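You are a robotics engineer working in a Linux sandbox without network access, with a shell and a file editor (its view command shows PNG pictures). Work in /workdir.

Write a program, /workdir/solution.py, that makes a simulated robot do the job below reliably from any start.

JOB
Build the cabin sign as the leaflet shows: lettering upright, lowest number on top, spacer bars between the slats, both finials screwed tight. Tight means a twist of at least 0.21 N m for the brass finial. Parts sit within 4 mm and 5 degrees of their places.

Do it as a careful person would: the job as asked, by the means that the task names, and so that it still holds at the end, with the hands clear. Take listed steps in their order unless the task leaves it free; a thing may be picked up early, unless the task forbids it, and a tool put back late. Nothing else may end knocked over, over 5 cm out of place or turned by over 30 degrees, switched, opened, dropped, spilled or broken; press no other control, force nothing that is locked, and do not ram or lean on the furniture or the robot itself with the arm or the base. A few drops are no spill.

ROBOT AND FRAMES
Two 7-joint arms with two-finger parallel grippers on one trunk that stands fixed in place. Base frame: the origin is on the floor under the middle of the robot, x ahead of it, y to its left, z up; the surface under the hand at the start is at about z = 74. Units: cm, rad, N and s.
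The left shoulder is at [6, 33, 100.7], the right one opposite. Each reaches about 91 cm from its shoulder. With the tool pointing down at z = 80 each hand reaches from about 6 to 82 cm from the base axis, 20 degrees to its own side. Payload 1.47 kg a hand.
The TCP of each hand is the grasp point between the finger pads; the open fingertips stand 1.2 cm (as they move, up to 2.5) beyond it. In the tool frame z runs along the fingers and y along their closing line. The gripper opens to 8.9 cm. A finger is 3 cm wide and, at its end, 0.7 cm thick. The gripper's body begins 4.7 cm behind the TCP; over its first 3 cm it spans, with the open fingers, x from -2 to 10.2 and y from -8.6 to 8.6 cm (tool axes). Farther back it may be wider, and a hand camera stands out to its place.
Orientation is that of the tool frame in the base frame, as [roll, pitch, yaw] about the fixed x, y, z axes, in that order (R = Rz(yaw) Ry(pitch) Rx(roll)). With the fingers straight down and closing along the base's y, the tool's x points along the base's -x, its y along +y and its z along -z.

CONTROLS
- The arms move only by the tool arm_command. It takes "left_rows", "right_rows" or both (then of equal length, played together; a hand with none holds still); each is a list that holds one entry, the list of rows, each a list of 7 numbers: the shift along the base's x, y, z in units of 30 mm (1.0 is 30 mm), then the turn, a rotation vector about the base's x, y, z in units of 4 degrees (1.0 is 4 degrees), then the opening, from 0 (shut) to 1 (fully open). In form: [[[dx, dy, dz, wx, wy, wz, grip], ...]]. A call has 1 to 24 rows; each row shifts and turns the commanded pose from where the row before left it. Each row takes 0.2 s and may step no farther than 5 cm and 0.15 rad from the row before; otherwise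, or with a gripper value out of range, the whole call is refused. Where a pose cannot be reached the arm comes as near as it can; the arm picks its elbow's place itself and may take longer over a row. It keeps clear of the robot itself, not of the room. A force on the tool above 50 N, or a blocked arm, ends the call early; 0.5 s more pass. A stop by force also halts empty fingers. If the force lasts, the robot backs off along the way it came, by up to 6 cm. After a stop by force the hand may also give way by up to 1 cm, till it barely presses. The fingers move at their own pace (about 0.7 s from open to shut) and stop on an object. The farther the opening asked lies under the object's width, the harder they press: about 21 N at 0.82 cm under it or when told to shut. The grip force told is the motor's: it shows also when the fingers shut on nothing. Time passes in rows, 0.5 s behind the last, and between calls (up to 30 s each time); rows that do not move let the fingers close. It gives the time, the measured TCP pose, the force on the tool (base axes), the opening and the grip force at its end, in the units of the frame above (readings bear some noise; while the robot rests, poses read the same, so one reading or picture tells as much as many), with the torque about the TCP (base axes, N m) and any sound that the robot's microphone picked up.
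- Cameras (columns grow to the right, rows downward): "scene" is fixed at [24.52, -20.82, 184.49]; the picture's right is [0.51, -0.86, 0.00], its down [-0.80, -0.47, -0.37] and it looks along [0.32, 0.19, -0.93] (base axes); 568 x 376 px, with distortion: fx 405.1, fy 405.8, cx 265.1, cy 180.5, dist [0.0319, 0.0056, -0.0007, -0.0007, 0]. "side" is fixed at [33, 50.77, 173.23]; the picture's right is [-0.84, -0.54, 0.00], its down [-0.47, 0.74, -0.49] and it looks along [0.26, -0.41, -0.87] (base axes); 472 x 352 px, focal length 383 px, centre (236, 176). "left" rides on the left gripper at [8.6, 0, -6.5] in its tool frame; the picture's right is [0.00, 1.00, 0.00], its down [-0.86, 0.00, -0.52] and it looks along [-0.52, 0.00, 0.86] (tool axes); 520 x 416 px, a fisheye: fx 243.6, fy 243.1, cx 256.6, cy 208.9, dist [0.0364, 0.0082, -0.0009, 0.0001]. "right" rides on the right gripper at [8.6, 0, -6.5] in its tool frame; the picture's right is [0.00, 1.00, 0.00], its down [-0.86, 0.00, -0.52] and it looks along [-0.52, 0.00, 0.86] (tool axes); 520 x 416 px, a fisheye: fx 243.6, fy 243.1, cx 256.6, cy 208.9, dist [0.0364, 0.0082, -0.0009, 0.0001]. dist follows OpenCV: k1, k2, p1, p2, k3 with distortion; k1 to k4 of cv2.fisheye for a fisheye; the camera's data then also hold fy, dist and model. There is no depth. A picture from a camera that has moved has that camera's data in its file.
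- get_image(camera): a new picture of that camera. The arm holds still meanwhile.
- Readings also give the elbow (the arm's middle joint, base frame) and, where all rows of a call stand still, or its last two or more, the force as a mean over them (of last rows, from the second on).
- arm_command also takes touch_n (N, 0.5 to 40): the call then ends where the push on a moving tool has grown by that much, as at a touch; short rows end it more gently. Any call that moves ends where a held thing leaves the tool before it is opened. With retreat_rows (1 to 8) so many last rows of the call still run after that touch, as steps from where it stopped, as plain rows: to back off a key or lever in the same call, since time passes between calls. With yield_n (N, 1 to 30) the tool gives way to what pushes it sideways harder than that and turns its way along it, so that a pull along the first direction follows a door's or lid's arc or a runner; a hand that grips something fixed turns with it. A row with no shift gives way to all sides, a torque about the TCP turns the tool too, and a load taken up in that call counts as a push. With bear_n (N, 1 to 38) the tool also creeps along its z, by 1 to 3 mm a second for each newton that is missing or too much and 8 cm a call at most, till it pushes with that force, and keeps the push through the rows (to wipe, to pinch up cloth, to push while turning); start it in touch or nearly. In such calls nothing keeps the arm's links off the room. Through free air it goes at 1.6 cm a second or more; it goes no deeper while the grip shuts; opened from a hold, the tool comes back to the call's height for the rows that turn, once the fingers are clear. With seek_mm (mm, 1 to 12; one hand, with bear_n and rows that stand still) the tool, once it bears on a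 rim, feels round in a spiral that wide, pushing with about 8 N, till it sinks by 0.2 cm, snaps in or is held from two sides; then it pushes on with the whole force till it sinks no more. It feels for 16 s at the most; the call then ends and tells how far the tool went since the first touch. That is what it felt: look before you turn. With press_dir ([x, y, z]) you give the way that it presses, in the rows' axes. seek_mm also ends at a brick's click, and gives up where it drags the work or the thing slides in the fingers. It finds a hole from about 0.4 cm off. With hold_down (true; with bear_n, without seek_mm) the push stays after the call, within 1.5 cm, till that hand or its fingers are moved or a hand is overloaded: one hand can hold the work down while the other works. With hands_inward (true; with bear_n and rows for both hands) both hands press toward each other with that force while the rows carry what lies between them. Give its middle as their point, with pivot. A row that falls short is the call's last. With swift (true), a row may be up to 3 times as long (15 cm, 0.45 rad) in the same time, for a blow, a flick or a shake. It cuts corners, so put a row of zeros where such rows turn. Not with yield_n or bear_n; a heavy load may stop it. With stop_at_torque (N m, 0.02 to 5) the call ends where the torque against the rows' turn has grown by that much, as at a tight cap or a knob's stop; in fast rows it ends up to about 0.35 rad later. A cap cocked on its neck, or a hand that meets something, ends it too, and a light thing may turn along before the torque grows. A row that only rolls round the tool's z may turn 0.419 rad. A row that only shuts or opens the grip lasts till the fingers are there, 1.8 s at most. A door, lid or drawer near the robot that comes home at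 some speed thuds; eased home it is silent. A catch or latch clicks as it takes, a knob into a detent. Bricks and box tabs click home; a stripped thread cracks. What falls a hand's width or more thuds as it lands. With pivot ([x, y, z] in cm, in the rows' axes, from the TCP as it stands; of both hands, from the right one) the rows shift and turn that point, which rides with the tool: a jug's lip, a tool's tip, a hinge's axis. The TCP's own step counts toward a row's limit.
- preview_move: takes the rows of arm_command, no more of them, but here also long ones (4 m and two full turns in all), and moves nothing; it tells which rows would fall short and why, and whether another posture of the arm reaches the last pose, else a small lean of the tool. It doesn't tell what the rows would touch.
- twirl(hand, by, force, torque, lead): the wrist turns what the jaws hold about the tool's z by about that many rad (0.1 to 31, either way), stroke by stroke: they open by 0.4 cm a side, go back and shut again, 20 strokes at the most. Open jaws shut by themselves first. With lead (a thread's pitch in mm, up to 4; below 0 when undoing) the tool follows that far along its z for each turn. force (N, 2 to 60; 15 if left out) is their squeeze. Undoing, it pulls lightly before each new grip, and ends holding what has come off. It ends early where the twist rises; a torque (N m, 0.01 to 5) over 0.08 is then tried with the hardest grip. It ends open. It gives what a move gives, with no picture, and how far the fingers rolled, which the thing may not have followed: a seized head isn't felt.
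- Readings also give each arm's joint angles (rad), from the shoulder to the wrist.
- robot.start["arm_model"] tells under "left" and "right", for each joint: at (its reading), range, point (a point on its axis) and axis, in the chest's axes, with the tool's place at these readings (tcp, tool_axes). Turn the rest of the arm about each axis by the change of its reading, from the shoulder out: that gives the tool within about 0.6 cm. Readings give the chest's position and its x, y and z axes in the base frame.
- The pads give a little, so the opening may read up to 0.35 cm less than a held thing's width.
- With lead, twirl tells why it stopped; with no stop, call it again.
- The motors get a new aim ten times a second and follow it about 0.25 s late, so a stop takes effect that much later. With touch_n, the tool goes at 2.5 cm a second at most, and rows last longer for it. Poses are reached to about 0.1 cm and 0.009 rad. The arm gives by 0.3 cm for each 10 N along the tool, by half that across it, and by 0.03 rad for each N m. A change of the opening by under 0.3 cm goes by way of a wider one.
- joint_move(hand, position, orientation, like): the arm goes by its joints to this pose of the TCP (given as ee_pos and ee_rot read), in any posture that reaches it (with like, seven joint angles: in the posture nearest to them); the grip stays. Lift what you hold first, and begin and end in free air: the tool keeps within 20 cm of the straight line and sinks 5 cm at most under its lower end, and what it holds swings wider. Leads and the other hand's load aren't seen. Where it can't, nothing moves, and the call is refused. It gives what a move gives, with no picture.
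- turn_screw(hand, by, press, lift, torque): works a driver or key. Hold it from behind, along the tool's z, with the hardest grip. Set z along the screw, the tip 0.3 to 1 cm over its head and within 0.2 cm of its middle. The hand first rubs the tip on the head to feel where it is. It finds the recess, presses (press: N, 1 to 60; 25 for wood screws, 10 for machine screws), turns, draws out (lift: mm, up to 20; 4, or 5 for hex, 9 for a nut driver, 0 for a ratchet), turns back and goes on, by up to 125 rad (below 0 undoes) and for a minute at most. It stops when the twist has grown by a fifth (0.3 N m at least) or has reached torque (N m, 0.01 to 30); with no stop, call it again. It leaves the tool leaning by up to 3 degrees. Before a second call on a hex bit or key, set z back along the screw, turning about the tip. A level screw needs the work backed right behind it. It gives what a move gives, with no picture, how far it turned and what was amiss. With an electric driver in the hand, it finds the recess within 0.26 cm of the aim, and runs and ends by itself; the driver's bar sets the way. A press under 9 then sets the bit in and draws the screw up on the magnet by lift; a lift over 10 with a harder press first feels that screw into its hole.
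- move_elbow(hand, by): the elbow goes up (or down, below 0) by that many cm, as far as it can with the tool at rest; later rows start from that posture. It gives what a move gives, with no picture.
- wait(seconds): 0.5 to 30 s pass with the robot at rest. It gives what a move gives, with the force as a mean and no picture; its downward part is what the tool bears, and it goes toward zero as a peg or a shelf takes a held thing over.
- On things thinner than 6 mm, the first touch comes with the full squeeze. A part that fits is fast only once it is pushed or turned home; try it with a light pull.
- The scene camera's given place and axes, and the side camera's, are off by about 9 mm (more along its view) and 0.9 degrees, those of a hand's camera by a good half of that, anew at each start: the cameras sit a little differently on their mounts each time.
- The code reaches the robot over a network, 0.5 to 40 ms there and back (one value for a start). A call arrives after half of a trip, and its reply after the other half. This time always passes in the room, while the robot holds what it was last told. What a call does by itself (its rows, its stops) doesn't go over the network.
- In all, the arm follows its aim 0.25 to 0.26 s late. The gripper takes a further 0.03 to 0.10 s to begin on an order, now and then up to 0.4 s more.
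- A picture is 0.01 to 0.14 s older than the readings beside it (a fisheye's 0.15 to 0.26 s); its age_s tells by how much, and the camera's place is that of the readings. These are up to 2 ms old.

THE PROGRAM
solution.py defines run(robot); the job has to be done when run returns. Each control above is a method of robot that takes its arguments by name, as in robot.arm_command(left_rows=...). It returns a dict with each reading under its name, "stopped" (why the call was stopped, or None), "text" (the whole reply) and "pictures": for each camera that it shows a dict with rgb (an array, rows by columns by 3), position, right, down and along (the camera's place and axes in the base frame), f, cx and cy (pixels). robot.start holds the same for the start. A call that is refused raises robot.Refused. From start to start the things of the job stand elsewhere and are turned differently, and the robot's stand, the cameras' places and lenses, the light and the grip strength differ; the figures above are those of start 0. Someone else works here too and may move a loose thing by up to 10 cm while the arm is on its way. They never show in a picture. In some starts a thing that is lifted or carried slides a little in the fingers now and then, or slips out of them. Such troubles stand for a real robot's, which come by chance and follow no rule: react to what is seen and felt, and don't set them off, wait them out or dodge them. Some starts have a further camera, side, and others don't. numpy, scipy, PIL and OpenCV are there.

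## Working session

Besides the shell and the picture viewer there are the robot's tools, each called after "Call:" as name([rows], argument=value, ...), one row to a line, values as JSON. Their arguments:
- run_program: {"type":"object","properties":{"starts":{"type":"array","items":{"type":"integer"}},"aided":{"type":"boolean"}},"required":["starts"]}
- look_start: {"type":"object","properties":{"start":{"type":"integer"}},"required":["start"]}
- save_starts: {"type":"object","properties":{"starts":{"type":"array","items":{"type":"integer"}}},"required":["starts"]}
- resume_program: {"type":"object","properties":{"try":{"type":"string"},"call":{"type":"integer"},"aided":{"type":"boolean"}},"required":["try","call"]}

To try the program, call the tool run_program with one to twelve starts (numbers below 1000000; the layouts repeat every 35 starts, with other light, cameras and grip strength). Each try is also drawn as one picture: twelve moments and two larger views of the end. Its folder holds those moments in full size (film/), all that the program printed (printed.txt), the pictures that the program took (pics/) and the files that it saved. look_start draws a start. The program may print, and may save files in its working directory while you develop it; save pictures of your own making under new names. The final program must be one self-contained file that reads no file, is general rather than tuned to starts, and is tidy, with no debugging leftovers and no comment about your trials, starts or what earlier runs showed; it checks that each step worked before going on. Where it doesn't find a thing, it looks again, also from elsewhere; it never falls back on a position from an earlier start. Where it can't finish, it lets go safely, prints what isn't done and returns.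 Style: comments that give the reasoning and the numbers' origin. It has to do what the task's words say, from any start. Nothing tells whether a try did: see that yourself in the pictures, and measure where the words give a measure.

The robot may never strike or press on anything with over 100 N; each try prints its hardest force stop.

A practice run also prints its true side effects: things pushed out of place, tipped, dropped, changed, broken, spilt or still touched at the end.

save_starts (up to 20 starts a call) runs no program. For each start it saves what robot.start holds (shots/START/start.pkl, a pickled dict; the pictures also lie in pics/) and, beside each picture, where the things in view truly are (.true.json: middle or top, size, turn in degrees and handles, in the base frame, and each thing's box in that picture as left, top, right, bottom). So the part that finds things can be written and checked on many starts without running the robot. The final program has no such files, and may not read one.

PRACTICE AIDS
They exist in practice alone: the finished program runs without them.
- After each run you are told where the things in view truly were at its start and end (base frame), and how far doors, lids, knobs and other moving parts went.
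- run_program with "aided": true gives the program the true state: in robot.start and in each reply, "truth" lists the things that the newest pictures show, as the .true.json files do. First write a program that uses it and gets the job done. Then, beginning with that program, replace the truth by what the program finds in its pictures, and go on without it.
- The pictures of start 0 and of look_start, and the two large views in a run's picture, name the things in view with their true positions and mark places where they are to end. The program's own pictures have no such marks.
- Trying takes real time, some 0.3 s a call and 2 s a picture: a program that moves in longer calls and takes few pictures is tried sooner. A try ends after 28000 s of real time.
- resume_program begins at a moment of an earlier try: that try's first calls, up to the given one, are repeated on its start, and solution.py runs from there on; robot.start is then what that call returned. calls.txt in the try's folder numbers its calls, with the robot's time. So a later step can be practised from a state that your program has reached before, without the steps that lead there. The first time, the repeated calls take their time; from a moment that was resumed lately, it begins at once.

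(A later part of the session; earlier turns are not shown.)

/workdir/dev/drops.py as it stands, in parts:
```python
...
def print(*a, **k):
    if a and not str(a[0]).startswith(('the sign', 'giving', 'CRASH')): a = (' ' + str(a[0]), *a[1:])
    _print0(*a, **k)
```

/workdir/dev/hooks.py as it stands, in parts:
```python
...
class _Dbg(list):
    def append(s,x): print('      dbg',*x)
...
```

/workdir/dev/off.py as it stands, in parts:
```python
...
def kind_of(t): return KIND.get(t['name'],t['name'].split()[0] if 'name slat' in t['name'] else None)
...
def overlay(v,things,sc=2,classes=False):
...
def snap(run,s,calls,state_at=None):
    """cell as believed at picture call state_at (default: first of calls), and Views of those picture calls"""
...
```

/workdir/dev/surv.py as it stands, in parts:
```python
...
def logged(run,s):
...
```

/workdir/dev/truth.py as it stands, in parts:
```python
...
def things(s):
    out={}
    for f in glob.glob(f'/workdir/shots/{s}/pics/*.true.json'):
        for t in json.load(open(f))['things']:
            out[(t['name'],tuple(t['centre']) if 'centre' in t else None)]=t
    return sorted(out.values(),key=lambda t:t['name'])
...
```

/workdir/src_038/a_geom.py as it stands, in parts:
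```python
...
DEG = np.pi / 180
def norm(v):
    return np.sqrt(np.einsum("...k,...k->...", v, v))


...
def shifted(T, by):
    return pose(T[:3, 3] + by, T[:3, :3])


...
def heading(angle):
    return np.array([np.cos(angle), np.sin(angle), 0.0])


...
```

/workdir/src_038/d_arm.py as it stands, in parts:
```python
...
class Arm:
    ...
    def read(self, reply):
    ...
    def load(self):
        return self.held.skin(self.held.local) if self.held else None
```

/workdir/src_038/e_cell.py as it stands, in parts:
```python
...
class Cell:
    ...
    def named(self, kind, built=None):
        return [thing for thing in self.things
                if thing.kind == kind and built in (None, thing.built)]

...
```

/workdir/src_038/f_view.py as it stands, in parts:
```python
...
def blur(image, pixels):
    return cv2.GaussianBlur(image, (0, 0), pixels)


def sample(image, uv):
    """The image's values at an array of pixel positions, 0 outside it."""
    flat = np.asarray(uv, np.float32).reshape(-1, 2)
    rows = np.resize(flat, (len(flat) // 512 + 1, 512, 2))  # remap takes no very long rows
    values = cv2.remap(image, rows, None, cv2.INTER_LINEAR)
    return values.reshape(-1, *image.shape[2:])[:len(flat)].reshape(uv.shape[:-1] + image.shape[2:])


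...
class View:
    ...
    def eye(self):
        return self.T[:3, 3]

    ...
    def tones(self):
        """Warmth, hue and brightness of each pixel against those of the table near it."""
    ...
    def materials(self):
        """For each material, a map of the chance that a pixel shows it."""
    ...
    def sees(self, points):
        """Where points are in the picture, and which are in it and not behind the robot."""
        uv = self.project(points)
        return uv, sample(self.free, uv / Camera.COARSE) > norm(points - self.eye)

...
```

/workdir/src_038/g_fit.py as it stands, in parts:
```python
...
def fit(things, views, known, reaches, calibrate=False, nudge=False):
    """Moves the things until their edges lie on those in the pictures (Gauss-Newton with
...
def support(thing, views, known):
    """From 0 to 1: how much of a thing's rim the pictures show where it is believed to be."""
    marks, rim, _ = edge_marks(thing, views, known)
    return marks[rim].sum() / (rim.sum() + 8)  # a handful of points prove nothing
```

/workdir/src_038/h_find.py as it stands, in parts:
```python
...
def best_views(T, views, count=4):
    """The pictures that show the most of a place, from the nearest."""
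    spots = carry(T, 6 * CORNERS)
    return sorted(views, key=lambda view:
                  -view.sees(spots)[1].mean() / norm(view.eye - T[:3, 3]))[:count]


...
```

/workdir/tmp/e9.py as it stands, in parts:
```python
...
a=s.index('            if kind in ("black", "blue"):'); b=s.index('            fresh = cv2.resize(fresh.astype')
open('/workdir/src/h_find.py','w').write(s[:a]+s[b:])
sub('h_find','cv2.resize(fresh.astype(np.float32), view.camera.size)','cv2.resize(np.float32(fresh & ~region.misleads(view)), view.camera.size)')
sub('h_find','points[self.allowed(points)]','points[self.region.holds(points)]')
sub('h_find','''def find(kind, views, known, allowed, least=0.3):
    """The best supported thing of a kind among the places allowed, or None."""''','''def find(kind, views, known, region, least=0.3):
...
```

```bash
cd /workdir && export OMP_NUM_THREADS=1 && cat src/f_view.py src/g_fit.py && cat > tmp/v1084.py <<'E'
exec(open('/workdir/dev/off.py').read())
L=load(40,1084)
calls=[d[0] for name,kw,d,t in L if name=='note' and kw['tag']=='look' and d[0]<=36]
print(calls)
c,views=snap(40,1084,calls,38)
print([(v.n,v.eye.round()) for v in views])
sb=c.named('spacer board')[0]
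vs=best_views(sb.T,views,4)
ims=[overlay(v,c.things,1) for v in vs]+[overlay(v,[],1,True) for v in vs]
W,H=ims[0].size
M=Image.new('RGB',(4*W,2*H))
for k,im in enumerate(ims): M.paste(im,(k%4*W,k//4*H))
M.resize((int(4*W*.9),int(2*H*.9))).save('/workdir/tmp/a.png')
E
python tmp/v1084.py
```

```text
# --------------------------------------------------------------------------------------
# The hand cameras and their pictures.
# --------------------------------------------------------------------------------------
MOUNT = pose((8.6, 0, -6.5), rot(-31.15 * DEG * Y) @ rot(90 * DEG * Z))  # as documented
# A pixel's warmth (R - B), hue (R - 2G + B) and brightness, on a logarithmic scale and less
# those of the grey table, hardly depend on the light or the camera. Each material is a mixture
# of normal distributions fitted to its pixels: share, means, deviations, correlations.
TONES = np.array([[1, 0, -1], [1, -2, 1], [1 / 3, 1 / 3, 1 / 3]], np.float32)
MATERIALS = [
    ("table", 0.03, (-0.038, -0.007, -0.192), (0.082, 0.016, 0.279), (0.56, -0.89, -0.51)),
    ("table", 0.05, (0.034, 0.003, -0.492), (0.032, 0.016, 0.212), (0.11, -0.54, 0.01)),
    ("table", 0.93, (-0.004, -0.001, -0.005), (0.018, 0.011, 0.089), (0.07, -0.11, -0.04)),
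    ("wood", 0.15, (0.465, 0.027, -0.788), (0.194, 0.034, 0.341), (-0.33, -0.62, -0.06)),
    ("wood", 0.64, (0.660, -0.011, -0.399), (0.098, 0.038, 0.133), (-0.88, -0.56, 0.46)),
    ("wood", 0.22, (0.371, 0.057, -0.155), (0.121, 0.019, 0.193), (-0.42, -0.78, 0.28)),
    ("board", 0.23, (0.273, 0.010, -0.999), (0.146, 0.036, 0.513), (-0.01, -0.82, -0.12)),
    ("board", 0.77, (0.349, 0.005, -0.694), (0.055, 0.023, 0.209), (-0.40, 0.06, -0.11)),
    ("pine", 1.00, (0.511, -0.093, -0.274), (0.090, 0.037, 0.300), (-0.75, -0.23, -0.12)),
    ("cream", 0.15, (0.204, -0.064, -0.304), (0.066, 0.034, 0.187), (-0.60, -0.58, 0.55)),
    ("cream", 0.85, (0.109, -0.036, 0.199), (0.060, 0.029, 0.110), (-0.71, 0.02, -0.15)),
    ("brass", 1.00, (1.142, -0.608, -0.798), (0.230, 0.132, 0.386), (-0.90, -0.82, 0.57)),
    ("red", 0.10, (0.896, 0.527, -1.599), (0.190, 0.192, 0.354), (0.77, 0.21, -0.10)),
    ("red", 0.90, (0.997, 0.759, -0.737), (0.257, 0.235, 0.216), (0.92, -0.82, -0.69)),
    ("green", 0.57, (0.054, -0.500, -0.973), (0.148, 0.212, 0.319), (0.63, -0.19, 0.51)),
    ("green", 0.43, (-0.218, -0.793, -0.792), (0.063, 0.114, 0.105), (0.86, 0.23, 0.44)),
    ("blue", 0.34, (-0.370, 0.112, -0.756), (0.166, 0.057, 0.430), (-0.42, 0.20, -0.32)),
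    ("blue", 0.66, (-0.830, 0.065, -0.706), (0.145, 0.057, 0.236), (0.83, 0.32, 0.56)),
    ("black", 0.32, (0.052, 0.016, -1.463), (0.109, 0.056, 0.217), (-0.51, 0.53, -0.52)),
    ("black", 0.68, (0.035, -0.013, -1.151), (0.043, 0.029, 0.216), (-0.12, -0.06, 0.38)),
]


def blur(image, pixels):
    return cv2.GaussianBlur(image, (0, 0), pixels)


def sample(image, uv):
    """The image's values at an array of pixel positions, 0 outside it."""
    flat = np.asarray(uv, np.float32).reshape(-1, 2)
    rows = np.resize(flat, (len(flat) // 512 + 1, 512, 2))  # remap takes no very long rows
    values = cv2.remap(image, rows, None, cv2.INTER_LINEAR)
    return values.reshape(-1, *image.shape[2:])[:len(flat)].reshape(uv.shape[:-1] + image.shape[2:])


class Camera:
    """A fisheye lens, and how far the camera really sits from its given place."""
    COARSE = 2  # pixels from one ray to the next, for maps that need no detail

    def __init__(self, picture):
        self.size = picture["rgb"].shape[1::-1]
        self.focal = np.array([picture["f"], picture["fy"]])
        self.centre = np.array([picture["cx"], picture["cy"]]) - 0.5  # pixel centres are whole
        self.dist = picture["dist"]
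        self.fix = np.eye(4)  # the error of its mount, in its own frame
        self.offset = np.eye(4)  # the error of its arm's footing, along and about the base's axes
        grid = np.dstack(np.meshgrid(*(np.arange(0.5, n, self.COARSE) for n in self.size)))
        plane, angles = (grid - self.centre) / self.focal, np.linspace(0, 1.5, 300)
        angle = np.interp(norm(plane), self.bent(angles), angles)
        self.rays = np.dstack([unit(plane) * np.sin(angle)[..., None], np.cos(angle)])
        # Beyond 60 degrees from its axis the lens shows black.
        self.lit = (angle < 1.04) & (grid > 2).all(2) & (grid < np.subtract(self.size, 3)).all(2)

    def move(self, step):
        self.fix, self.offset = self.fix @ small_move(step[:6]), self.offset @ small_move(step[6:])

    def placed(self, given):
        return pose(given[:3, 3] + self.offset[:3, 3], self.offset[:3, :3] @ given[:3, :3])

    def bent(self, angle):
        k, square = self.dist, angle * angle
        return angle * (1 + square * (k[0] + square * (k[1] + square * (k[2] + square * k[3]))))

    def pixels(self, points):
        radius = np.sqrt(points[..., 0] ** 2 + points[..., 1] ** 2) + 1e-9
        scale = self.bent(np.minimum(np.arctan2(radius, points[..., 2]), 1.5)) / radius
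        return points[..., :2] * scale[..., None] * self.focal + self.centre


class View:
    """A picture from one arm's camera, with where both hands were at that moment."""

    def __init__(self, arm, picture):
        self.camera = arm.camera
        turn = np.column_stack([picture["right"], picture["down"], picture["along"]])
        self.given = pose(picture["position"], rot(rotvec(turn)))
        self.nudge = np.eye(4)  # what is left of the camera's errors at this place
        arm.locate(self.given)
        self.tools = {hand: hand.tool for hand in (arm, arm.other)}
        self.image = blur(picture["rgb"].astype(np.float32), 0.6)
        # How far each ray gets before it meets the robot. The first nine boxes of a hand are
        # all that its own camera sees of it.
        parts = [(T, half + 0.25) for T, half in arm.boxes()[:9] + arm.other.boxes()]
        depth = np.where(self.camera.lit, self.depth(Boxes(parts)), 0)
        self.free = ndimage.minimum_filter(depth, 3).astype(np.float32)
        self.brightness = np.log(self.image.mean(2) + 12)
        self.chance = self.materials()

    @property
    def T(self):
        return self.camera.placed(self.given) @ self.camera.fix @ self.nudge

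    def move(self, step):
        self.nudge = self.nudge @ small_move(step)

    @property
    def eye(self):
        return self.T[:3, 3]

    def depth(self, boxes):
        rays = self.camera.rays
        return boxes.meet(self.eye, rays.reshape(-1, 3) @ self.T[:3, :3].T).reshape(rays.shape[:2])

    def tones(self):
        """Warmth, hue and brightness of each pixel against those of the table near it."""
        tones = np.log(self.image + 12) @ TONES.T  # 12 grey levels drown the grain in the dark
        rays = self.camera.rays @ self.T[:3, :3].T
        spot = self.eye + rays * (TABLE_Z - self.eye[2]) / np.minimum(rays[..., 2:], -0.01)
        few = cv2.resize(tones, self.free.shape[::-1])
        grey = (norm(few[..., :2]) < 0.24) & (few[..., 2] > np.log(50)) & (self.free > 200)
        table = grey & (np.abs(spot[..., 0] - 62) < 30) & (np.abs(spot[..., 1]) < 56)
        chosen = next(mask for mask in (table, grey, self.camera.lit) if mask.sum() > 500)
        usual = np.median(few[chosen], 0)
        off = few - usual
        # Paper, floor and deep shadows would mislead; daylight shifts the warmth, not the hue.
        plain = table & (np.abs(off) < [0.13, 0.03, 0.7]).all(2)
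        sums = cv2.resize(np.dstack([off * plain[..., None], plain]), None, fx=1 / 4, fy=1 / 4,
                          interpolation=cv2.INTER_AREA)
        sums = blur(sums, 4)
        return tones - usual - cv2.resize(sums[..., :3] / (sums[..., 3:] + 0.01), self.camera.size)

    def materials(self):
        """For each material, a map of the chance that a pixel shows it."""
        tones = self.tones()
        density = collections.defaultdict(float)
        for name, share, mean, deviation, (a, b, c) in MATERIALS:
            root = np.diag(deviation) @ np.linalg.cholesky([[1, a, b], [a, 1, c], [b, c, 1]])
            off = cv2.transform(tones, np.linalg.solve(root, np.c_[np.eye(3), np.negative(mean)]))
            square = np.minimum(np.einsum("ijk,ijk->ij", off, off), 60)
            density[name] += np.float32(share / np.linalg.det(root)) * np.exp(-square / 2)
        total = sum(density.values()) + 0.5  # the remainder: none of these
        steel = np.clip((0.55 - tones[..., 0]) / 0.45, 0, 1)  # it only has to be told from wood
        return {"steel": steel, **{name: value / total for name, value in density.items()}}

    def project(self, points):
        return self.camera.pixels(carry(inv(self.T), points))

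    def sees(self, points):
        """Where points are in the picture, and which are in it and not behind the robot."""
        uv = self.project(points)
        return uv, sample(self.free, uv / Camera.COARSE) > norm(points - self.eye)

    def place_of(self, thing):
        return self.tools[thing.holder] @ thing.local if thing.holder else thing.local

    def boxes(self, things, grown=0.0):
        return Boxes([(T, half + grown) for thing in things
                      for T, half in thing.boxes(self.place_of(thing))])


# --------------------------------------------------------------------------------------
# Fitting known shapes to the edges in several pictures at once.
# --------------------------------------------------------------------------------------
class Trace:
    """The edges that one thing should show in one picture."""

    def __init__(self, view, thing, known):
        self.view, self.thing = view, thing
        if thing.kind == "stud":  # it is part of a post, which must not seem to hide it
            known = [other for other in known if other.kind != "post"]
        T, known = view.place_of(thing), dict.fromkeys([thing, *known])
        points, along, out = thing.shape.outline(carry(inv(T), view.eye))
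        uv, shown = view.sees(carry(T, points))
        run = (view.project(carry(T, points + 0.01 * along)) - uv) / 0.01
        shown &= norm(run) > 2  # pixels to the cm; less means that the edge is seen end on
        sights = carry(T, points + 0.05 * out) - view.eye
        shown[shown] = view.boxes(known).meet(view.eye, sights[shown]) > 1
        self.points, out, self.uv, self.run = points[shown], out[shown], uv[shown], unit(run[shown])
        across = self.run[:, ::-1] * [1, -1]
        beside = carry(T, self.points + 0.3 * out)
        self.across = across * np.sign(((view.project(beside) - self.uv) * across).sum(1))[:, None]
        # From close by, edges are blurred and every error looms larger, so all lengths in the
        # picture count in units of this many pixels.
        self.zoom = np.hypot(1, 16 / norm(sights[shown]))[:, None]
        self.under = (out @ T[2, :3] < -0.4) & (thing.holder is None)
        self.at_end = np.abs(out @ thing.shape.long_axis) > 0.5
        # The rim: where the thing's own colour should end.
        colour = thing.shape.colour
        alike = [other for other in known if other.shape.colour == colour]
        own = Boxes([(pose(middle), half) for middle, half, c in thing.shape.boxes if c == colour])
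        self.rim = view.boxes(alike).meet(view.eye, beside - view.eye) > 9
        self.rim &= (own.distance(self.points) < 0.01) | (thing.kind in ("finial", "stud"))

    def profile(self, image, steps):
        lines = self.uv[:, None] + np.asarray(steps)[:, None] * (self.zoom * self.across)[:, None]
        return sum(sample(image, lines + k * self.run[:, None]) for k in (-1, 0, 1)) / 3

    def agreement(self):
        """Per point, half for the thing's colour ending there and half for a crisp edge.
        Edges inside the rim have only their crispness to show."""
        chance = self.profile(self.view.chance[self.thing.shape.colour], (-3, -1.8, 2, 3.5))
        self.match(2)
        crisp = self.weight * np.exp(-norm((self.found - self.uv) / self.zoom) ** 2)
        ends = chance @ [0.5, 0.5, -0.5, -0.5]
        return np.where(self.rim, np.where(self.under, ends, (ends + crisp) / 2),
                        1.5 * np.minimum(crisp, 0.5))

    def match(self, reach):
        """Finds each point's edge within so many pixels across it: the steepest change of
        colour, preferably near, and on the rim preferably where the thing's colour ends."""
        steps = np.arange(-reach - 1, reach + 1.1, 0.5)
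        colours = self.profile(self.view.image, steps)
        slope = ndimage.gaussian_filter1d(norm(colours[:, 2:] - colours[:, :-2]), 0.8, axis=1)
        before, here, after, steps = slope[:, :-2], slope[:, 1:-1], slope[:, 2:], steps[2:-2]
        chance = self.view.chance[self.thing.shape.colour]
        ends = np.clip(self.profile(chance, steps - 2) - self.profile(chance, steps + 2), 0, 1)
        # Inner edges are too easily taken for wood grain until the pose is nearly right.
        trust = np.where(self.rim, 0.2, 0.5 if reach < 4 else 0.1)
        trust = np.minimum(trust[:, None] + 1.2 * ends, 1)
        merit = (here > after) * (here >= before) * here * trust * np.exp(-(steps / reach) ** 2)
        best = np.arange(len(merit)), merit.argmax(1)
        a, b, c = before[best], here[best], after[best]
        offset = steps[best[1]] + np.clip((a - c) / np.minimum(a - 2 * b + c, -1e-6), -1, 1) / 4
        self.found = self.uv + offset[:, None] * self.zoom * self.across
        # Slopes under 2 grey levels a pixel are grain.
        self.weight = (merit[best] > 0) * np.clip((b - 2) / 10, 0, 1) * trust[best]
        # A lower edge is often lost in shade, and must not take the upper one's place then.
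        off = (self.found[:, None] - self.uv) / self.zoom
        taken = ((np.abs((off * self.run).sum(2)) < 8) & (np.abs(self.run @ self.run.T) > 0.95)
                 & (np.abs((off * self.across).sum(2)) < np.abs(offset)[:, None] + 0.7)
                 & ~self.under)
        self.weight *= np.where(self.under, 0.5 * ~taken.any(1), 1)

    def equations(self):
        """The misses, and their slopes for small moves of the thing, the view and the camera."""
        view, across = self.view, self.across / self.zoom
        T = view.T
        M = inv(T) @ view.place_of(self.thing)
        seen = carry(M, self.points)
        uv = view.camera.pixels(seen + 1e-3 * np.eye(4, 3)[:, None])
        slope = ((uv[:3] - uv[3]) * across).sum(2).T / 1e-3
        own, shift, turn = slope @ M[:3, :3], -slope, -np.cross(seen, slope)
        return ((self.found - uv[3]) * across).sum(1), {
            self.thing: np.hstack([own, np.cross(self.points, own)]),
            view: np.hstack([shift, turn]),
            view.camera: np.hstack([shift, turn, shift @ T[:3, :3].T, turn @ T[:3, :3].T])}


def stiffness(thing):
    """How firmly a fit holds each of a thing's six freedoms at its value, in square pixels
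    per square cm or rad. What rests level can only slide and turn on its support, and what is
    held between the pads (to 0.03 cm and 0.005 rad). A round thing's turn doesn't show."""
    if thing.holder:
        pinched = np.abs(thing.local[1, :3]) > 0.7
        firm = np.r_[1 + 1e3 * pinched, 30 + 4e4 * ~pinched]
    else:
        upright = np.abs(thing.T[2, :3]) > 0.7
        firm = np.r_[1 + 1e5 * upright * thing.level, 30 + 1e7 * ~upright * thing.level]
    if thing.kind == "post" and thing.built:
        firm = np.array([200, 200, 1e5, 5e4, 5e4, 1e4])  # its mortise allows 0.1 cm and 3 degrees
    elif thing.built:
        firm[3] = 1e7  # grooves and studs leave a bar no room to roll
    if thing.kind in ("finial", "stud"):
        firm = np.r_[(10, 10, 40, 1e3, 1e3) if thing.holder else np.maximum(firm[:5], 10), 1e7]
    return firm


def fit(things, views, known, reaches, calibrate=False, nudge=False):
    """Moves the things until their edges lie on those in the pictures (Gauss-Newton with
    Cauchy weights, matching anew for each reach). If asked, the cameras' errors are found
    too, or each view may give a little, so that things are measured against each other."""
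    firmness = {thing: stiffness(thing) for thing in things}
    for view in views:
        if calibrate:  # mounts are off by about 0.5 cm and 0.01 rad, footings by a fifth of it
            firmness[view.camera] = np.repeat([3, 1e4, 75, 2e5], 3)
        if nudge:  # 0.06 cm and 0.001 rad remain after that
            firmness[view] = np.repeat([300, 1e6], 3)
    ends = np.cumsum([len(values) for values in firmness.values()])
    slots = dict(zip(firmness, np.split(np.arange(ends[-1]), ends)))
    firm, moved = np.concatenate(list(firmness.values())), np.zeros(ends[-1])
    for reach in reaches:
        traces = [Trace(view, thing, known) for view in views for thing in things]
        traces = [trace for trace in traces if len(trace.uv)]
        for trace in traces:
            trace.match(reach)
        for tolerance in (reach / 2, reach / 3, reach / 4):
            H, b = np.diag(firm), -firm * moved
            for trace in traces:
                miss, slopes = trace.equations()
                weight = trace.weight / (1 + (miss / tolerance) ** 2)
                own = np.concatenate([slots[key] for key in slopes if key in slots])
                J = np.hstack([slopes[key] for key in slopes if key in slots])
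                H[np.ix_(own, own)] += J.T @ (J * weight[:, None])
                b[own] += J.T @ (weight * miss)
            step = np.linalg.solve(H, b)
            moved += step
            for key, own in slots.items():
                key.move(step[own])


def edge_marks(thing, views, known):
    """For a thing's edge points in view: their agreement, which of them are on its rim, and
    which at its ends."""
    traces = [Trace(view, thing, known) for view in views]
    return [np.concatenate(column)
            for column in zip(*((trace.agreement(), trace.rim, trace.at_end) for trace in traces))]


def support(thing, views, known):
    """From 0 to 1: how much of a thing's rim the pictures show where it is believed to be."""
    marks, rim, _ = edge_marks(thing, views, known)
    return marks[rim].sum() / (rim.sum() + 8)  # a handful of points prove nothing
[5, 8, 11, 14, 17, 20, 23, 26, 29, 32, 35]
[(5, array([ 52.,  21., 114.])), (8, array([ 44.,  30., 114.])), (11, array([ 52., -23., 115.])), (14, array([ 44., -30., 115.])), (17, array([ 60.,  10., 114.])), (20, array([ 51.,  21., 114.])), (23, array([ 54.,  30., 114.])), (26, array([ 52.,  50., 114.])), (29, array([ 66.,  -7., 114.])), (32, array([ 52., -20., 114.])), (35, array([ 54., -41., 114.]))]
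```

View /workdir/tmp/a.png

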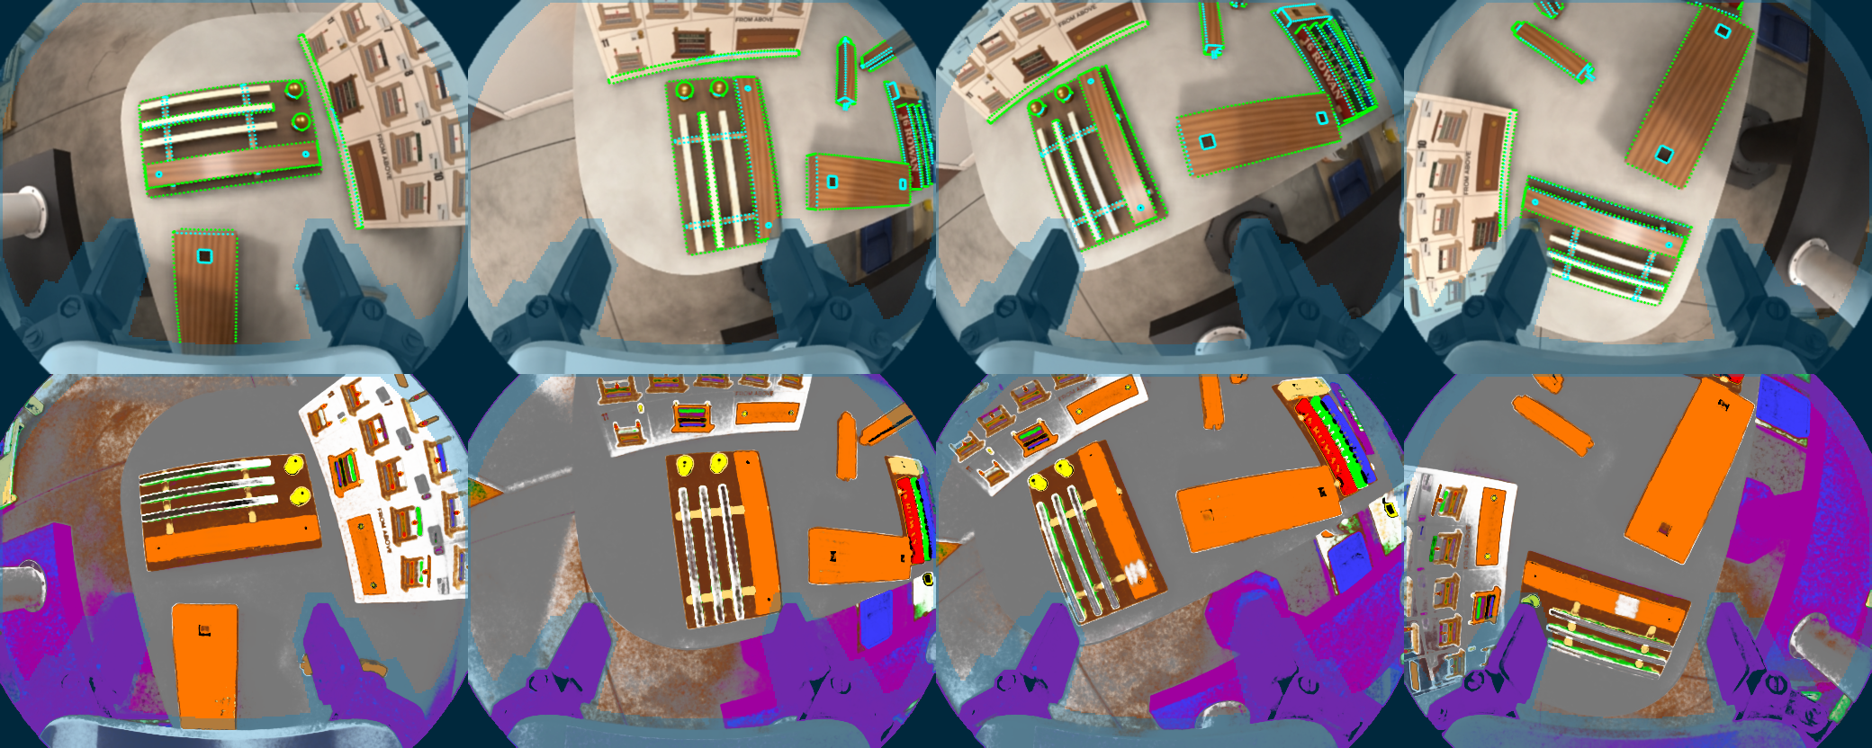

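```bash
cd /workdir && export OMP_NUM_THREADS=1 && cat dev/logs.py; cat dev/surv.py; df -h /workdir | tail -1; ls runs | wc -l; ls runs/040_start1084 | head; for d in runs/0[234]*_start*; do f=$d/out.txt; [ -f $f ] && echo "$(basename $d) $(grep 'dbg spacer \[' $f | head -3 | sed 's/.*dbg spacer \[//; s/\]//' | awk '{m=-9; for(i=2;i<=NF;i++) if($i>m)m=$i; printf "%.2f ", m}')"; done | awk 'NF>1' | sort -k4 -n | head -30
```

```text
import pickle,glob
def folder(run,start=None):
    return glob.glob(f'/workdir/runs/{int(run):03d}_start{"*" if start is None else start}')[0]
def load(run,start=None):
    f=open(folder(run,start)+'/log.pkl','rb'); out=[]
    while True:
        try: out.append(pickle.load(f))
        except Exception: return out
def pics(run,start=None):
    out={};tag=None;last=None;n=0
    for name,kw,d,t in load(run,start):
        if name=='note': tag=kw['tag']
        elif name=='get_image':
            out[tag or 'p%d'%n]=(kw['camera'],d['pictures'][kw['camera']],last); tag=None; n+=1
        elif 'left_ee_pos' in d: last=d
    return out
# survey regression on logged pictures: surv.py run:start ...
exec(open('/workdir/dev/off.py').read()); from truth import things as TT
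def logged(run,s):
    L=load(run,s)
    class R: start=L[0][2]
    cell=Builder(R); views=[]
    for name,kw,d,t in L:
        if name=='note' and kw['tag']=='ck': break
        if name=='note' or 'refused' in d: continue
        if name=='get_image':
            if kw['camera'] in('left','right'): views.append(View(getattr(cell,kw['camera']),d['pictures'][kw['camera']])); views[-1].side=kw['camera']
        else:
            for a in cell.arms: a.read(d)
    return cell,views
def compare(things,s,tol=.22):
    out=[]
    for t in TT(int(s)%35):
        k=kind_of(t); c=[th for th in things if th.kind==k]
        if not k: continue
        th=min(c,key=lambda th:norm(centre(th)-t['centre'])); e=centre(th)-t['centre']
        if norm(e)>tol*(2 if 'board' in k else 1): out.append(f'{k}{e}{"L" if th.level else ""}{"S" if th.sure else ""}')
        elif not th.level: out.append(f'({k} leans; tilt {t["tilt"]})')
    return out
if __name__=='__main__':
  for a in sys.argv[1:]:
    run,s=a.split(':'); cell,views=logged(run,s); t0=time.time()
    k=2+sum(v.side=='right' for v in views[2:4]); n=k
    while n<len(views) and views[n].side=='left': n+=1
    while n<len(views) and views[n].side=='right' and views[n].given[2,2]<-0.97 and abs(views[n].given[2,3]-114)<1: n+=1
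    tours=iter([views[:k],views[k:n]]); circ=iter([views[-4:-2],views[-2:]])
    cell.tour=lambda *a:next(tours); cell.circle=lambda *a,**k:next(circ); cell.seek=lambda t:print('  SEEK',t)
    for arm in cell.arms: arm.line=lambda *a,**k:None
    cell.survey(); print(a,round(time.time()-t0),*compare(cell.things,s),flush=True)
/dev/vda        252G   18G   64G  23% /
160
calls.txt
film
film.png
log.pkl
out.txt
pics
printed.txt
solution.py
040_start1084 0.44 0.51 0.53 
038_start1067 0.80 0.64 0.57 
027_start103 0.78 0.74 0.61 
028_start60 0.48 0.58 0.65 
027_start49 0.66 0.64 0.69 
040_start1083 0.82 0.79 0.70 
026_start77 0.76 0.78 0.71 
026_start68 0.85 0.81 0.74 
028_start74 0.78 0.73 0.78 
038_start1073 0.86 0.83 0.78 
028_start55 0.94 0.91 0.79 
028_start69 0.83 0.78 0.79 
040_start146 0.86 0.89 0.81 
023_start70 0.89 0.85 0.82 
030_start87 0.87 0.87 0.82 
026_start52 0.85 0.83 0.83 
027_start110 0.85 0.84 0.83 
023_start73 0.85 0.85 0.84 
026_start62 0.87 0.90 0.84 
030_start144 0.87 0.87 0.84 
030_start36 0.88 0.90 0.84 
030_start82 0.88 0.89 0.84 
030_start84 0.83 0.85 0.84 
032_start1071 0.88 0.86 0.84 
038_start1064 0.83 0.84 0.84 
040_start1082 0.87 0.88 0.84 
023_start83 0.88 0.89 0.85 
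026_start58 0.87 0.87 0.85 
027_start37 0.91 0.89 0.85 
027_start39 0.84 0.82 0.85 
```

```bash
cd /workdir && export OMP_NUM_THREADS=1 && cat dev/truth.py && cat > tmp/sat.py <<'E'
exec(open('/workdir/dev/surv.py').read().split("if __name")[0])
for a in sys.argv[1:]:
    run,s=a.split(':'); cell,views=logged(run,s)
    sp=[t for t in TT(int(s)%35) if kind_of(t)=='spacer']
    for v in views[:8]:
        if v.side!='left': continue
        P=np.vstack([np.array(t['centre'])+.5*Z+np.linspace(-11,11,23)[:,None]*heading(t['turn']*DEG) for t in sp])
        uv,sh=v.sees(P)
        if sh.mean()<.6: continue
        # snap to brightest nearby
        off=np.mgrid[-6:7,-6:7].reshape(2,-1).T
        B=sample(blur(v.brightness,1.5),uv[sh][:,None]+off)-0.002*norm(off); uv=uv[sh]+off[B.argmax(1)]
        rgb=sample(v.image,uv); tn=sample(v.tones(),uv)
        print(a,np.median(rgb,0).round(),np.percentile(rgb.max(1),[10,90]).round(),np.median(tn,0),tn.std(0),'cream %.2f table %.2f'%(sample(v.chance['cream'],uv).mean(),sample(v.chance['table'],uv).mean()))
E
python tmp/sat.py 40:1084 38:1067 27:103 28:60 27:49 40:1083 26:77 27:37
```

```text
import json,glob
def things(s):
    out={}
    for f in glob.glob(f'/workdir/shots/{s}/pics/*.true.json'):
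        for t in json.load(open(f))['things']:
            out[(t['name'],tuple(t['centre']) if 'centre' in t else None)]=t
    return sorted(out.values(),key=lambda t:t['name'])
if __name__=='__main__':
    import sys
    for s in sys.argv[1:]:
        print('--',s)
        for t in things(s):
            print('  ',*[v for k,v in t.items() if k!='box'])Traceback (most recent call last):
  File "/workdir/tmp/sat.py", line 7, in <module>
    P=np.vstack([np.array(t['centre'])+.5*Z+np.linspace(-11,11,23)[:,None]*heading(t['turn']*DEG) for t in sp])
                                                                                   ~^^^^^^^^
KeyError: 'turn'
```

```bash
cd /workdir && export OMP_NUM_THREADS=1 && python -c "
import sys; sys.path.insert(0,'dev')
from truth import things
print([t for t in things(34) if t['name']=='spacer bar'][0])"; sed -i "s/t\['turn'\]/t['yaw']/" tmp/sat.py; python tmp/sat.py 40:1084 38:1067 27:103 28:60 27:49 40:1083 26:77 27:37
```

```text
{'name': 'spacer bar', 'centre': [52.5, 47.3, 76.2], 'size': [24.3, 1.2, 1.2], 'yaw': 178.0, 'tilt': 0, 'foot_top_z': [75.6, 76.8], 'box': [352, 87, 415, 241]}
40:1084 [255. 255. 252.] [255. 255.] [-0.08  0.01  0.11] [0.02 0.03 0.03] cream 0.22 table 0.44
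40:1084 [245. 244. 232.] [243. 247.] [-0.05 -0.02  0.16] [0.03 0.03 0.03] cream 0.24 table 0.43
40:1084 [255. 254. 244.] [254. 255.] [-0.06 -0.01  0.17] [0.02 0.02 0.03] cream 0.17 table 0.57
40:1084 [255. 254. 228.] [255. 255.] [-0.02 -0.08  0.24] [0.06 0.01 0.04] cream 0.25 table 0.00
40:1084 [250. 248. 223.] [250. 251.] [-0.02 -0.07  0.2 ] [0.02 0.01 0.03] cream 0.22 table 0.01
38:1067 [255. 255. 241.] [255. 255.] [-0.02 -0.01  0.09] [0.03 0.03 0.04] cream 0.36 table 0.60
38:1067 [255. 255. 238.] [255. 255.] [-0.01 -0.02  0.17] [0.04 0.04 0.06] cream 0.54 table 0.36
38:1067 [255. 255. 242.] [255. 255.] [-0.03 -0.01  0.11] [0.03 0.03 0.04] cream 0.39 table 0.57
38:1067 [255. 255. 236.] [255. 255.] [-0.01 -0.03  0.14] [0.04 0.04 0.05] cream 0.49 table 0.38
38:1067 [255. 254. 217.] [249. 255.] [ 0.06 -0.08  0.2 ] [0.06 0.03 0.07] cream 0.69 table 0.11
27:103 [236. 253. 247.] [249. 254.] [ 0.06 -0.01  0.19] [0.02 0.01 0.04] cream 0.94 table 0.06
27:103 [248. 255. 254.] [255. 255.] [0.12 0.05 0.3 ] [0.01 0.02 0.04] cream 0.29 table 0.00
27:103 [219. 232. 223.] [227. 235.] [ 0.13 -0.02  0.32] [0.03 0.01 0.04] cream 1.00 table 0.00
27:103 [238. 254. 246.] [248. 255.] [ 0.08 -0.01  0.2 ] [0.02 0.02 0.05] cream 0.99 table 0.00
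27:103 [213. 228. 217.] [225. 234.] [ 0.09 -0.03  0.26] [0.02 0.01 0.05] cream 1.00 table 0.00
28:60 [255. 255. 254.] [255. 255.] [-0.06  0.03  0.11] [0.01 0.01 0.03] cream 0.69 table 0.20
28:60 [255. 255. 237.] [254. 255.] [-0.01 -0.03  0.13] [0.04 0.04 0.04] cream 0.49 table 0.47
28:60 [255. 255. 249.] [255. 255.] [-0.04  0.01  0.13] [0.02 0.02 0.03] cream 0.48 table 0.48
28:60 [255. 255. 253.] [255. 255.] [-0.06  0.03  0.12] [0.02 0.02 0.02] cream 0.59 table 0.33
28:60 [255. 250. 224.] [246. 255.] [ 0.03 -0.05  0.18] [0.05 0.01 0.05] cream 0.94 table 0.05
27:49 [241. 239. 228.] [240. 243.] [0.02 0.   0.13] [0.01 0.01 0.02] cream 0.36 table 0.64
27:49 [226. 224. 214.] [225. 227.] [0.01 0.   0.14] [0.02 0.01 0.03] cream 0.44 table 0.55
27:49 [255. 255. 246.] [254. 255.] [0.   0.01 0.16] [0.01 0.01 0.02] cream 0.28 table 0.71
27:49 [225. 221. 198.] [221. 229.] [ 0.11 -0.04  0.28] [0.02 0.01 0.03] cream 1.00 table 0.00
27:49 [248. 245. 227.] [220. 250.] [ 0.04 -0.02  0.14] [0.05 0.03 0.04] cream 0.82 table 0.18
40:1083 [255. 255. 248.] [254. 255.] [0.02 0.01 0.16] [0.02 0.01 0.04] cream 0.62 table 0.37
40:1083 [255. 255. 249.] [255. 255.] [0.02 0.02 0.15] [0.02 0.02 0.04] cream 0.74 table 0.25
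40:1083 [255. 255. 251.] [254. 255.] [0.01 0.02 0.19] [0.01 0.01 0.04] cream 0.64 table 0.35
40:1083 [208. 207. 187.] [202. 212.] [ 0.13 -0.05  0.37] [0.01 0.01 0.05] cream 1.00 table 0.00
40:1083 [254. 253. 232.] [226. 255.] [ 0.09 -0.03  0.23] [0.03 0.03 0.05] cream 0.99 table 0.00
26:77 [255. 252. 232.] [255. 255.] [ 0.01 -0.07  0.18] [0.04 0.01 0.04] cream 0.64 table 0.00
26:77 [255. 255. 234.] [255. 255.] [ 0.   -0.08  0.17] [0.03 0.02 0.04] cream 0.19 table 0.05
26:77 [255. 254. 239.] [255. 255.] [-0.02 -0.06  0.17] [0.02 0.02 0.05] cream 0.32 table 0.07
26:77 [247. 227. 197.] [242. 252.] [ 0.13 -0.06  0.28] [0.01 0.   0.04] cream 1.00 table 0.00
26:77 [255. 254. 227.] [253. 255.] [ 0.03 -0.09  0.19] [0.06 0.02 0.05] cream 0.50 table 0.00
27:37 [255. 255. 225.] [254. 255.] [ 0.04 -0.05  0.19] [0.04 0.02 0.06] cream 0.91 table 0.09
27:37 [249. 239. 200.] [238. 254.] [ 0.13 -0.05  0.26] [0.01 0.01 0.05] cream 1.00 table 0.00
27:37 [255. 247. 209.] [242. 255.] [ 0.12 -0.06  0.24] [0.02 0.01 0.05] cream 1.00 table 0.00
27:37 [236. 226. 192.] [226. 240.] [ 0.12 -0.05  0.23] [0.02 0.01 0.04] cream 1.00 table 0.00
27:37 [243. 232. 192.] [215. 254.] [ 0.15 -0.06  0.23] [0.01 0.   0.07] cream 1.00 table 0.00
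```

```bash
cd /workdir && export OMP_NUM_THREADS=1 && cp -r src src_040 && cat > tmp/sat2.py <<'E'
exec(open('/workdir/dev/off.py').read())
import inspect,textwrap
SRC=open('/workdir/src_040/f_view.py').read()
def variant(amid,washed):
    s=SRC
    if amid: s=s.replace("        sums = cv2.resize(np.dstack([off","        plain &= cv2.blur(np.float32(plain), (21, 21)) > %s\n        sums = cv2.resize(np.dstack([off"%amid)
    if washed: s=s.replace('    ("brass", 1.00','    %r,\n    ("brass", 1.00'%(washed,))
    g=dict(globals()); exec(s,g); return g['View']
W=("cream",0.15,(-0.01,-0.02,0.22),(0.05,0.04,0.06),(-0.5,0.3,-0.3))
VAR=[variant(0,None),variant(0,W),variant(.6,None),variant(.6,W)]
for a in sys.argv[1:]:
    run,s=a.split(':'); L=load(run,s)
    ck=[d[1] for name,kw,d,t in L if name=='note' and kw['tag']=='ck'][0]
    looks=[d[0] for name,kw,d,t in L if name=='note' and kw['tag']=='look']
    calls=[n for n in looks if n<=ck][:-4]; del L
    c,views=snap(run,s,calls,min(n for n in looks if n>ck))
    out=[]
    for V in VAR:
        for v in views: v.__class__=V; v.chance=v.materials()
        out.append([support(t,best_views(t.T,views),c.things) for t in c.things])
    out=np.array(out); sp=np.array([t.kind=='spacer' for t in c.things])
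    d=out[1:,~sp]-out[0,~sp]
    print(a,'spacers',*[o[sp] for o in out],'others d min',d.min(1),'mean',d.mean(1),flush=True)
E
(python tmp/sat2.py 40:1084 38:1067 27:103 28:60 27:49 40:1083 > tmp/o1.txt &  python tmp/sat2.py 26:77 27:37 26:68 28:74 38:1073 28:55 > tmp/o2.txt; wait); cat tmp/o1.txt tmp/o2.txt
```

```text
40:1084 spacers [0.62 0.51 0.73] [0.62 0.81 0.73] [0.6  0.54 0.72] [0.6  0.82 0.72] others d min [-0.01 -0.02 -0.02] mean [-0. -0. -0.]
38:1067 spacers [0.81 0.64 0.57] [0.88 0.71 0.63] [0.83 0.64 0.56] [0.89 0.71 0.61] others d min [-0.   -0.01 -0.01] mean [-0. -0. -0.]
27:103 spacers [0.78 0.74 0.68] [0.78 0.74 0.67] [0.8  0.74 0.66] [0.8  0.74 0.63] others d min [-0.   -0.01 -0.01] mean [-0. -0. -0.]
28:60 spacers [0.56 0.49 0.56] [0.57 0.55 0.66] [0.56 0.5  0.63] [0.56 0.55 0.74] others d min [-0.   -0.02 -0.02] mean [-0.  0.  0.]
27:49 spacers [0.67 0.65 0.71] [0.68 0.67 0.72] [0.83 0.89 0.83] [0.82 0.89 0.83] others d min [-0.   -0.02 -0.02] mean [-0. -0. -0.]
40:1083 spacers [0.84 0.8  0.75] [0.85 0.81 0.75] [0.89 0.91 0.79] [0.89 0.91 0.75] others d min [-0.   -0.02 -0.02] mean [ 0. -0. -0.]
26:77 spacers [0.76 0.78 0.72] [0.86 0.89 0.9 ] [0.77 0.81 0.76] [0.85 0.89 0.9 ] others d min [-0.   -0.01 -0.01] mean [-0.  0.  0.]
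27:37 spacers [0.92 0.9  0.85] [0.92 0.9  0.85] [0.92 0.9  0.85] [0.92 0.9  0.85] others d min [-0.   -0.02 -0.02] mean [ 0. -0. -0.]
26:68 spacers [0.86 0.82 0.83] [0.86 0.82 0.83] [0.89 0.89 0.81] [0.89 0.89 0.76] others d min [-0.   -0.02 -0.02] mean [ 0. -0. -0.]
28:74 spacers [0.94 0.91 0.93] [0.94 0.91 0.93] [0.95 0.91 0.93] [0.95 0.91 0.93] others d min [-0.   -0.13 -0.13] mean [ 0.   -0.02 -0.02]
38:1073 spacers [0.86 0.84 0.8 ] [0.87 0.84 0.8 ] [0.87 0.88 0.73] [0.87 0.88 0.73] others d min [-0.   -0.07 -0.07] mean [ 0.   -0.01 -0.01]
28:55 spacers [0.94 0.92 0.89] [0.94 0.92 0.89] [0.94 0.91 0.89] [0.93 0.91 0.89] others d min [ 0.   -0.04 -0.04] mean [ 0. -0. -0.]
```

```bash
cd /workdir && export OMP_NUM_THREADS=1 && python - <<'E'
s=open('tmp/sat2.py').read()
s=s.replace('plain &= cv2.blur(np.float32(plain), (21, 21)) > %s','plain &= (off[..., 2] < 0.05) | (cv2.blur(np.float32(plain), (21, 21)) > %s)')
s=s.replace("VAR=[variant(0,None),variant(0,W),variant(.6,None),variant(.6,W)]","""W2=("cream",0.3,(-0.02,-0.02,0.19),(0.045,0.04,0.055),(-0.3,0.3,-0.3))
VAR=[variant(0,None),variant(0,W2),variant(.6,W),variant(.6,W2),variant(.5,W2)]
from truth import things as TT""")
s=s.replace("    out=[]\n","""    out=[]
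    if s=='1084':
        sp=c.named('spacer')
        for t,dy in((sp[0],3.5),(sp[2],-3.6)): t.local=shifted(sp[1].T,(dy*.035,dy,0)); t.level=True; fit([t],views,c.things,(3,2))
""")
open('tmp/sat2.py','w').write(s)
E
(python tmp/sat2.py 40:1084 38:1067 27:103 28:60 27:49 40:1083 > tmp/o1.txt &  python tmp/sat2.py 26:77 27:37 26:68 28:74 38:1073 28:55 > tmp/o2.txt; wait); cat tmp/o1.txt tmp/o2.txt
```

```text
40:1084 spacers [0.47 0.51 0.41] [0.78 0.82 0.76] [0.79 0.84 0.76] [0.81 0.84 0.76] [0.8  0.84 0.77] others d min [-0.01 -0.01 -0.01 -0.01] mean [-0. -0. -0. -0.]
38:1067 spacers [0.81 0.64 0.57] [0.89 0.73 0.68] [0.88 0.76 0.64] [0.88 0.79 0.69] [0.88 0.76 0.67] others d min [-0. -0. -0. -0.] mean [-0. -0. -0. -0.]
27:103 spacers [0.78 0.74 0.68] [0.78 0.74 0.66] [0.81 0.75 0.57] [0.81 0.75 0.54] [0.81 0.75 0.59] others d min [-0.   -0.02 -0.02 -0.01] mean [-0. -0. -0.  0.]
28:60 spacers [0.56 0.49 0.56] [0.57 0.61 0.73] [0.6  0.74 0.85] [0.6  0.81 0.85] [0.59 0.8  0.85] others d min [-0.   -0.01 -0.01 -0.  ] mean [-0. -0. -0. -0.]
27:49 spacers [0.67 0.65 0.71] [0.7  0.68 0.74] [0.83 0.9  0.84] [0.82 0.9  0.84] [0.82 0.89 0.84] others d min [-0.   -0.03 -0.03 -0.02] mean [-0. -0. -0. -0.]
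40:1083 spacers [0.84 0.8  0.75] [0.85 0.82 0.74] [0.89 0.91 0.65] [0.89 0.91 0.62] [0.89 0.91 0.69] others d min [-0.   -0.03 -0.03 -0.02] mean [ 0. -0. -0. -0.]
26:77 spacers [0.76 0.78 0.72] [0.86 0.9  0.9 ] [0.86 0.9  0.9 ] [0.86 0.9  0.9 ] [0.86 0.9  0.9 ] others d min [-0. -0. -0. -0.] mean [-0.  0.  0.  0.]
27:37 spacers [0.92 0.9  0.85] [0.92 0.9  0.85] [0.92 0.9  0.85] [0.92 0.9  0.85] [0.92 0.9  0.86] others d min [-0. -0. -0. -0.] mean [ 0. -0. -0. -0.]
26:68 spacers [0.86 0.82 0.83] [0.86 0.82 0.82] [0.89 0.89 0.64] [0.89 0.89 0.63] [0.89 0.9  0.74] others d min [-0.   -0.04 -0.04 -0.01] mean [ 0. -0. -0. -0.]
28:74 spacers [0.94 0.91 0.93] [0.94 0.91 0.93] [0.94 0.91 0.93] [0.94 0.91 0.93] [0.94 0.91 0.93] others d min [-0.   -0.01 -0.01 -0.  ] mean [ 0. -0. -0. -0.]
38:1073 spacers [0.86 0.84 0.8 ] [0.87 0.84 0.81] [0.88 0.88 0.76] [0.88 0.88 0.76] [0.88 0.86 0.78] others d min [-0.   -0.01 -0.01 -0.  ] mean [ 0. -0. -0. -0.]
28:55 spacers [0.94 0.92 0.89] [0.94 0.92 0.89] [0.94 0.92 0.89] [0.93 0.92 0.89] [0.93 0.92 0.89] others d min [ 0.   -0.01 -0.01 -0.01] mean [ 0. -0. -0. -0.]
```

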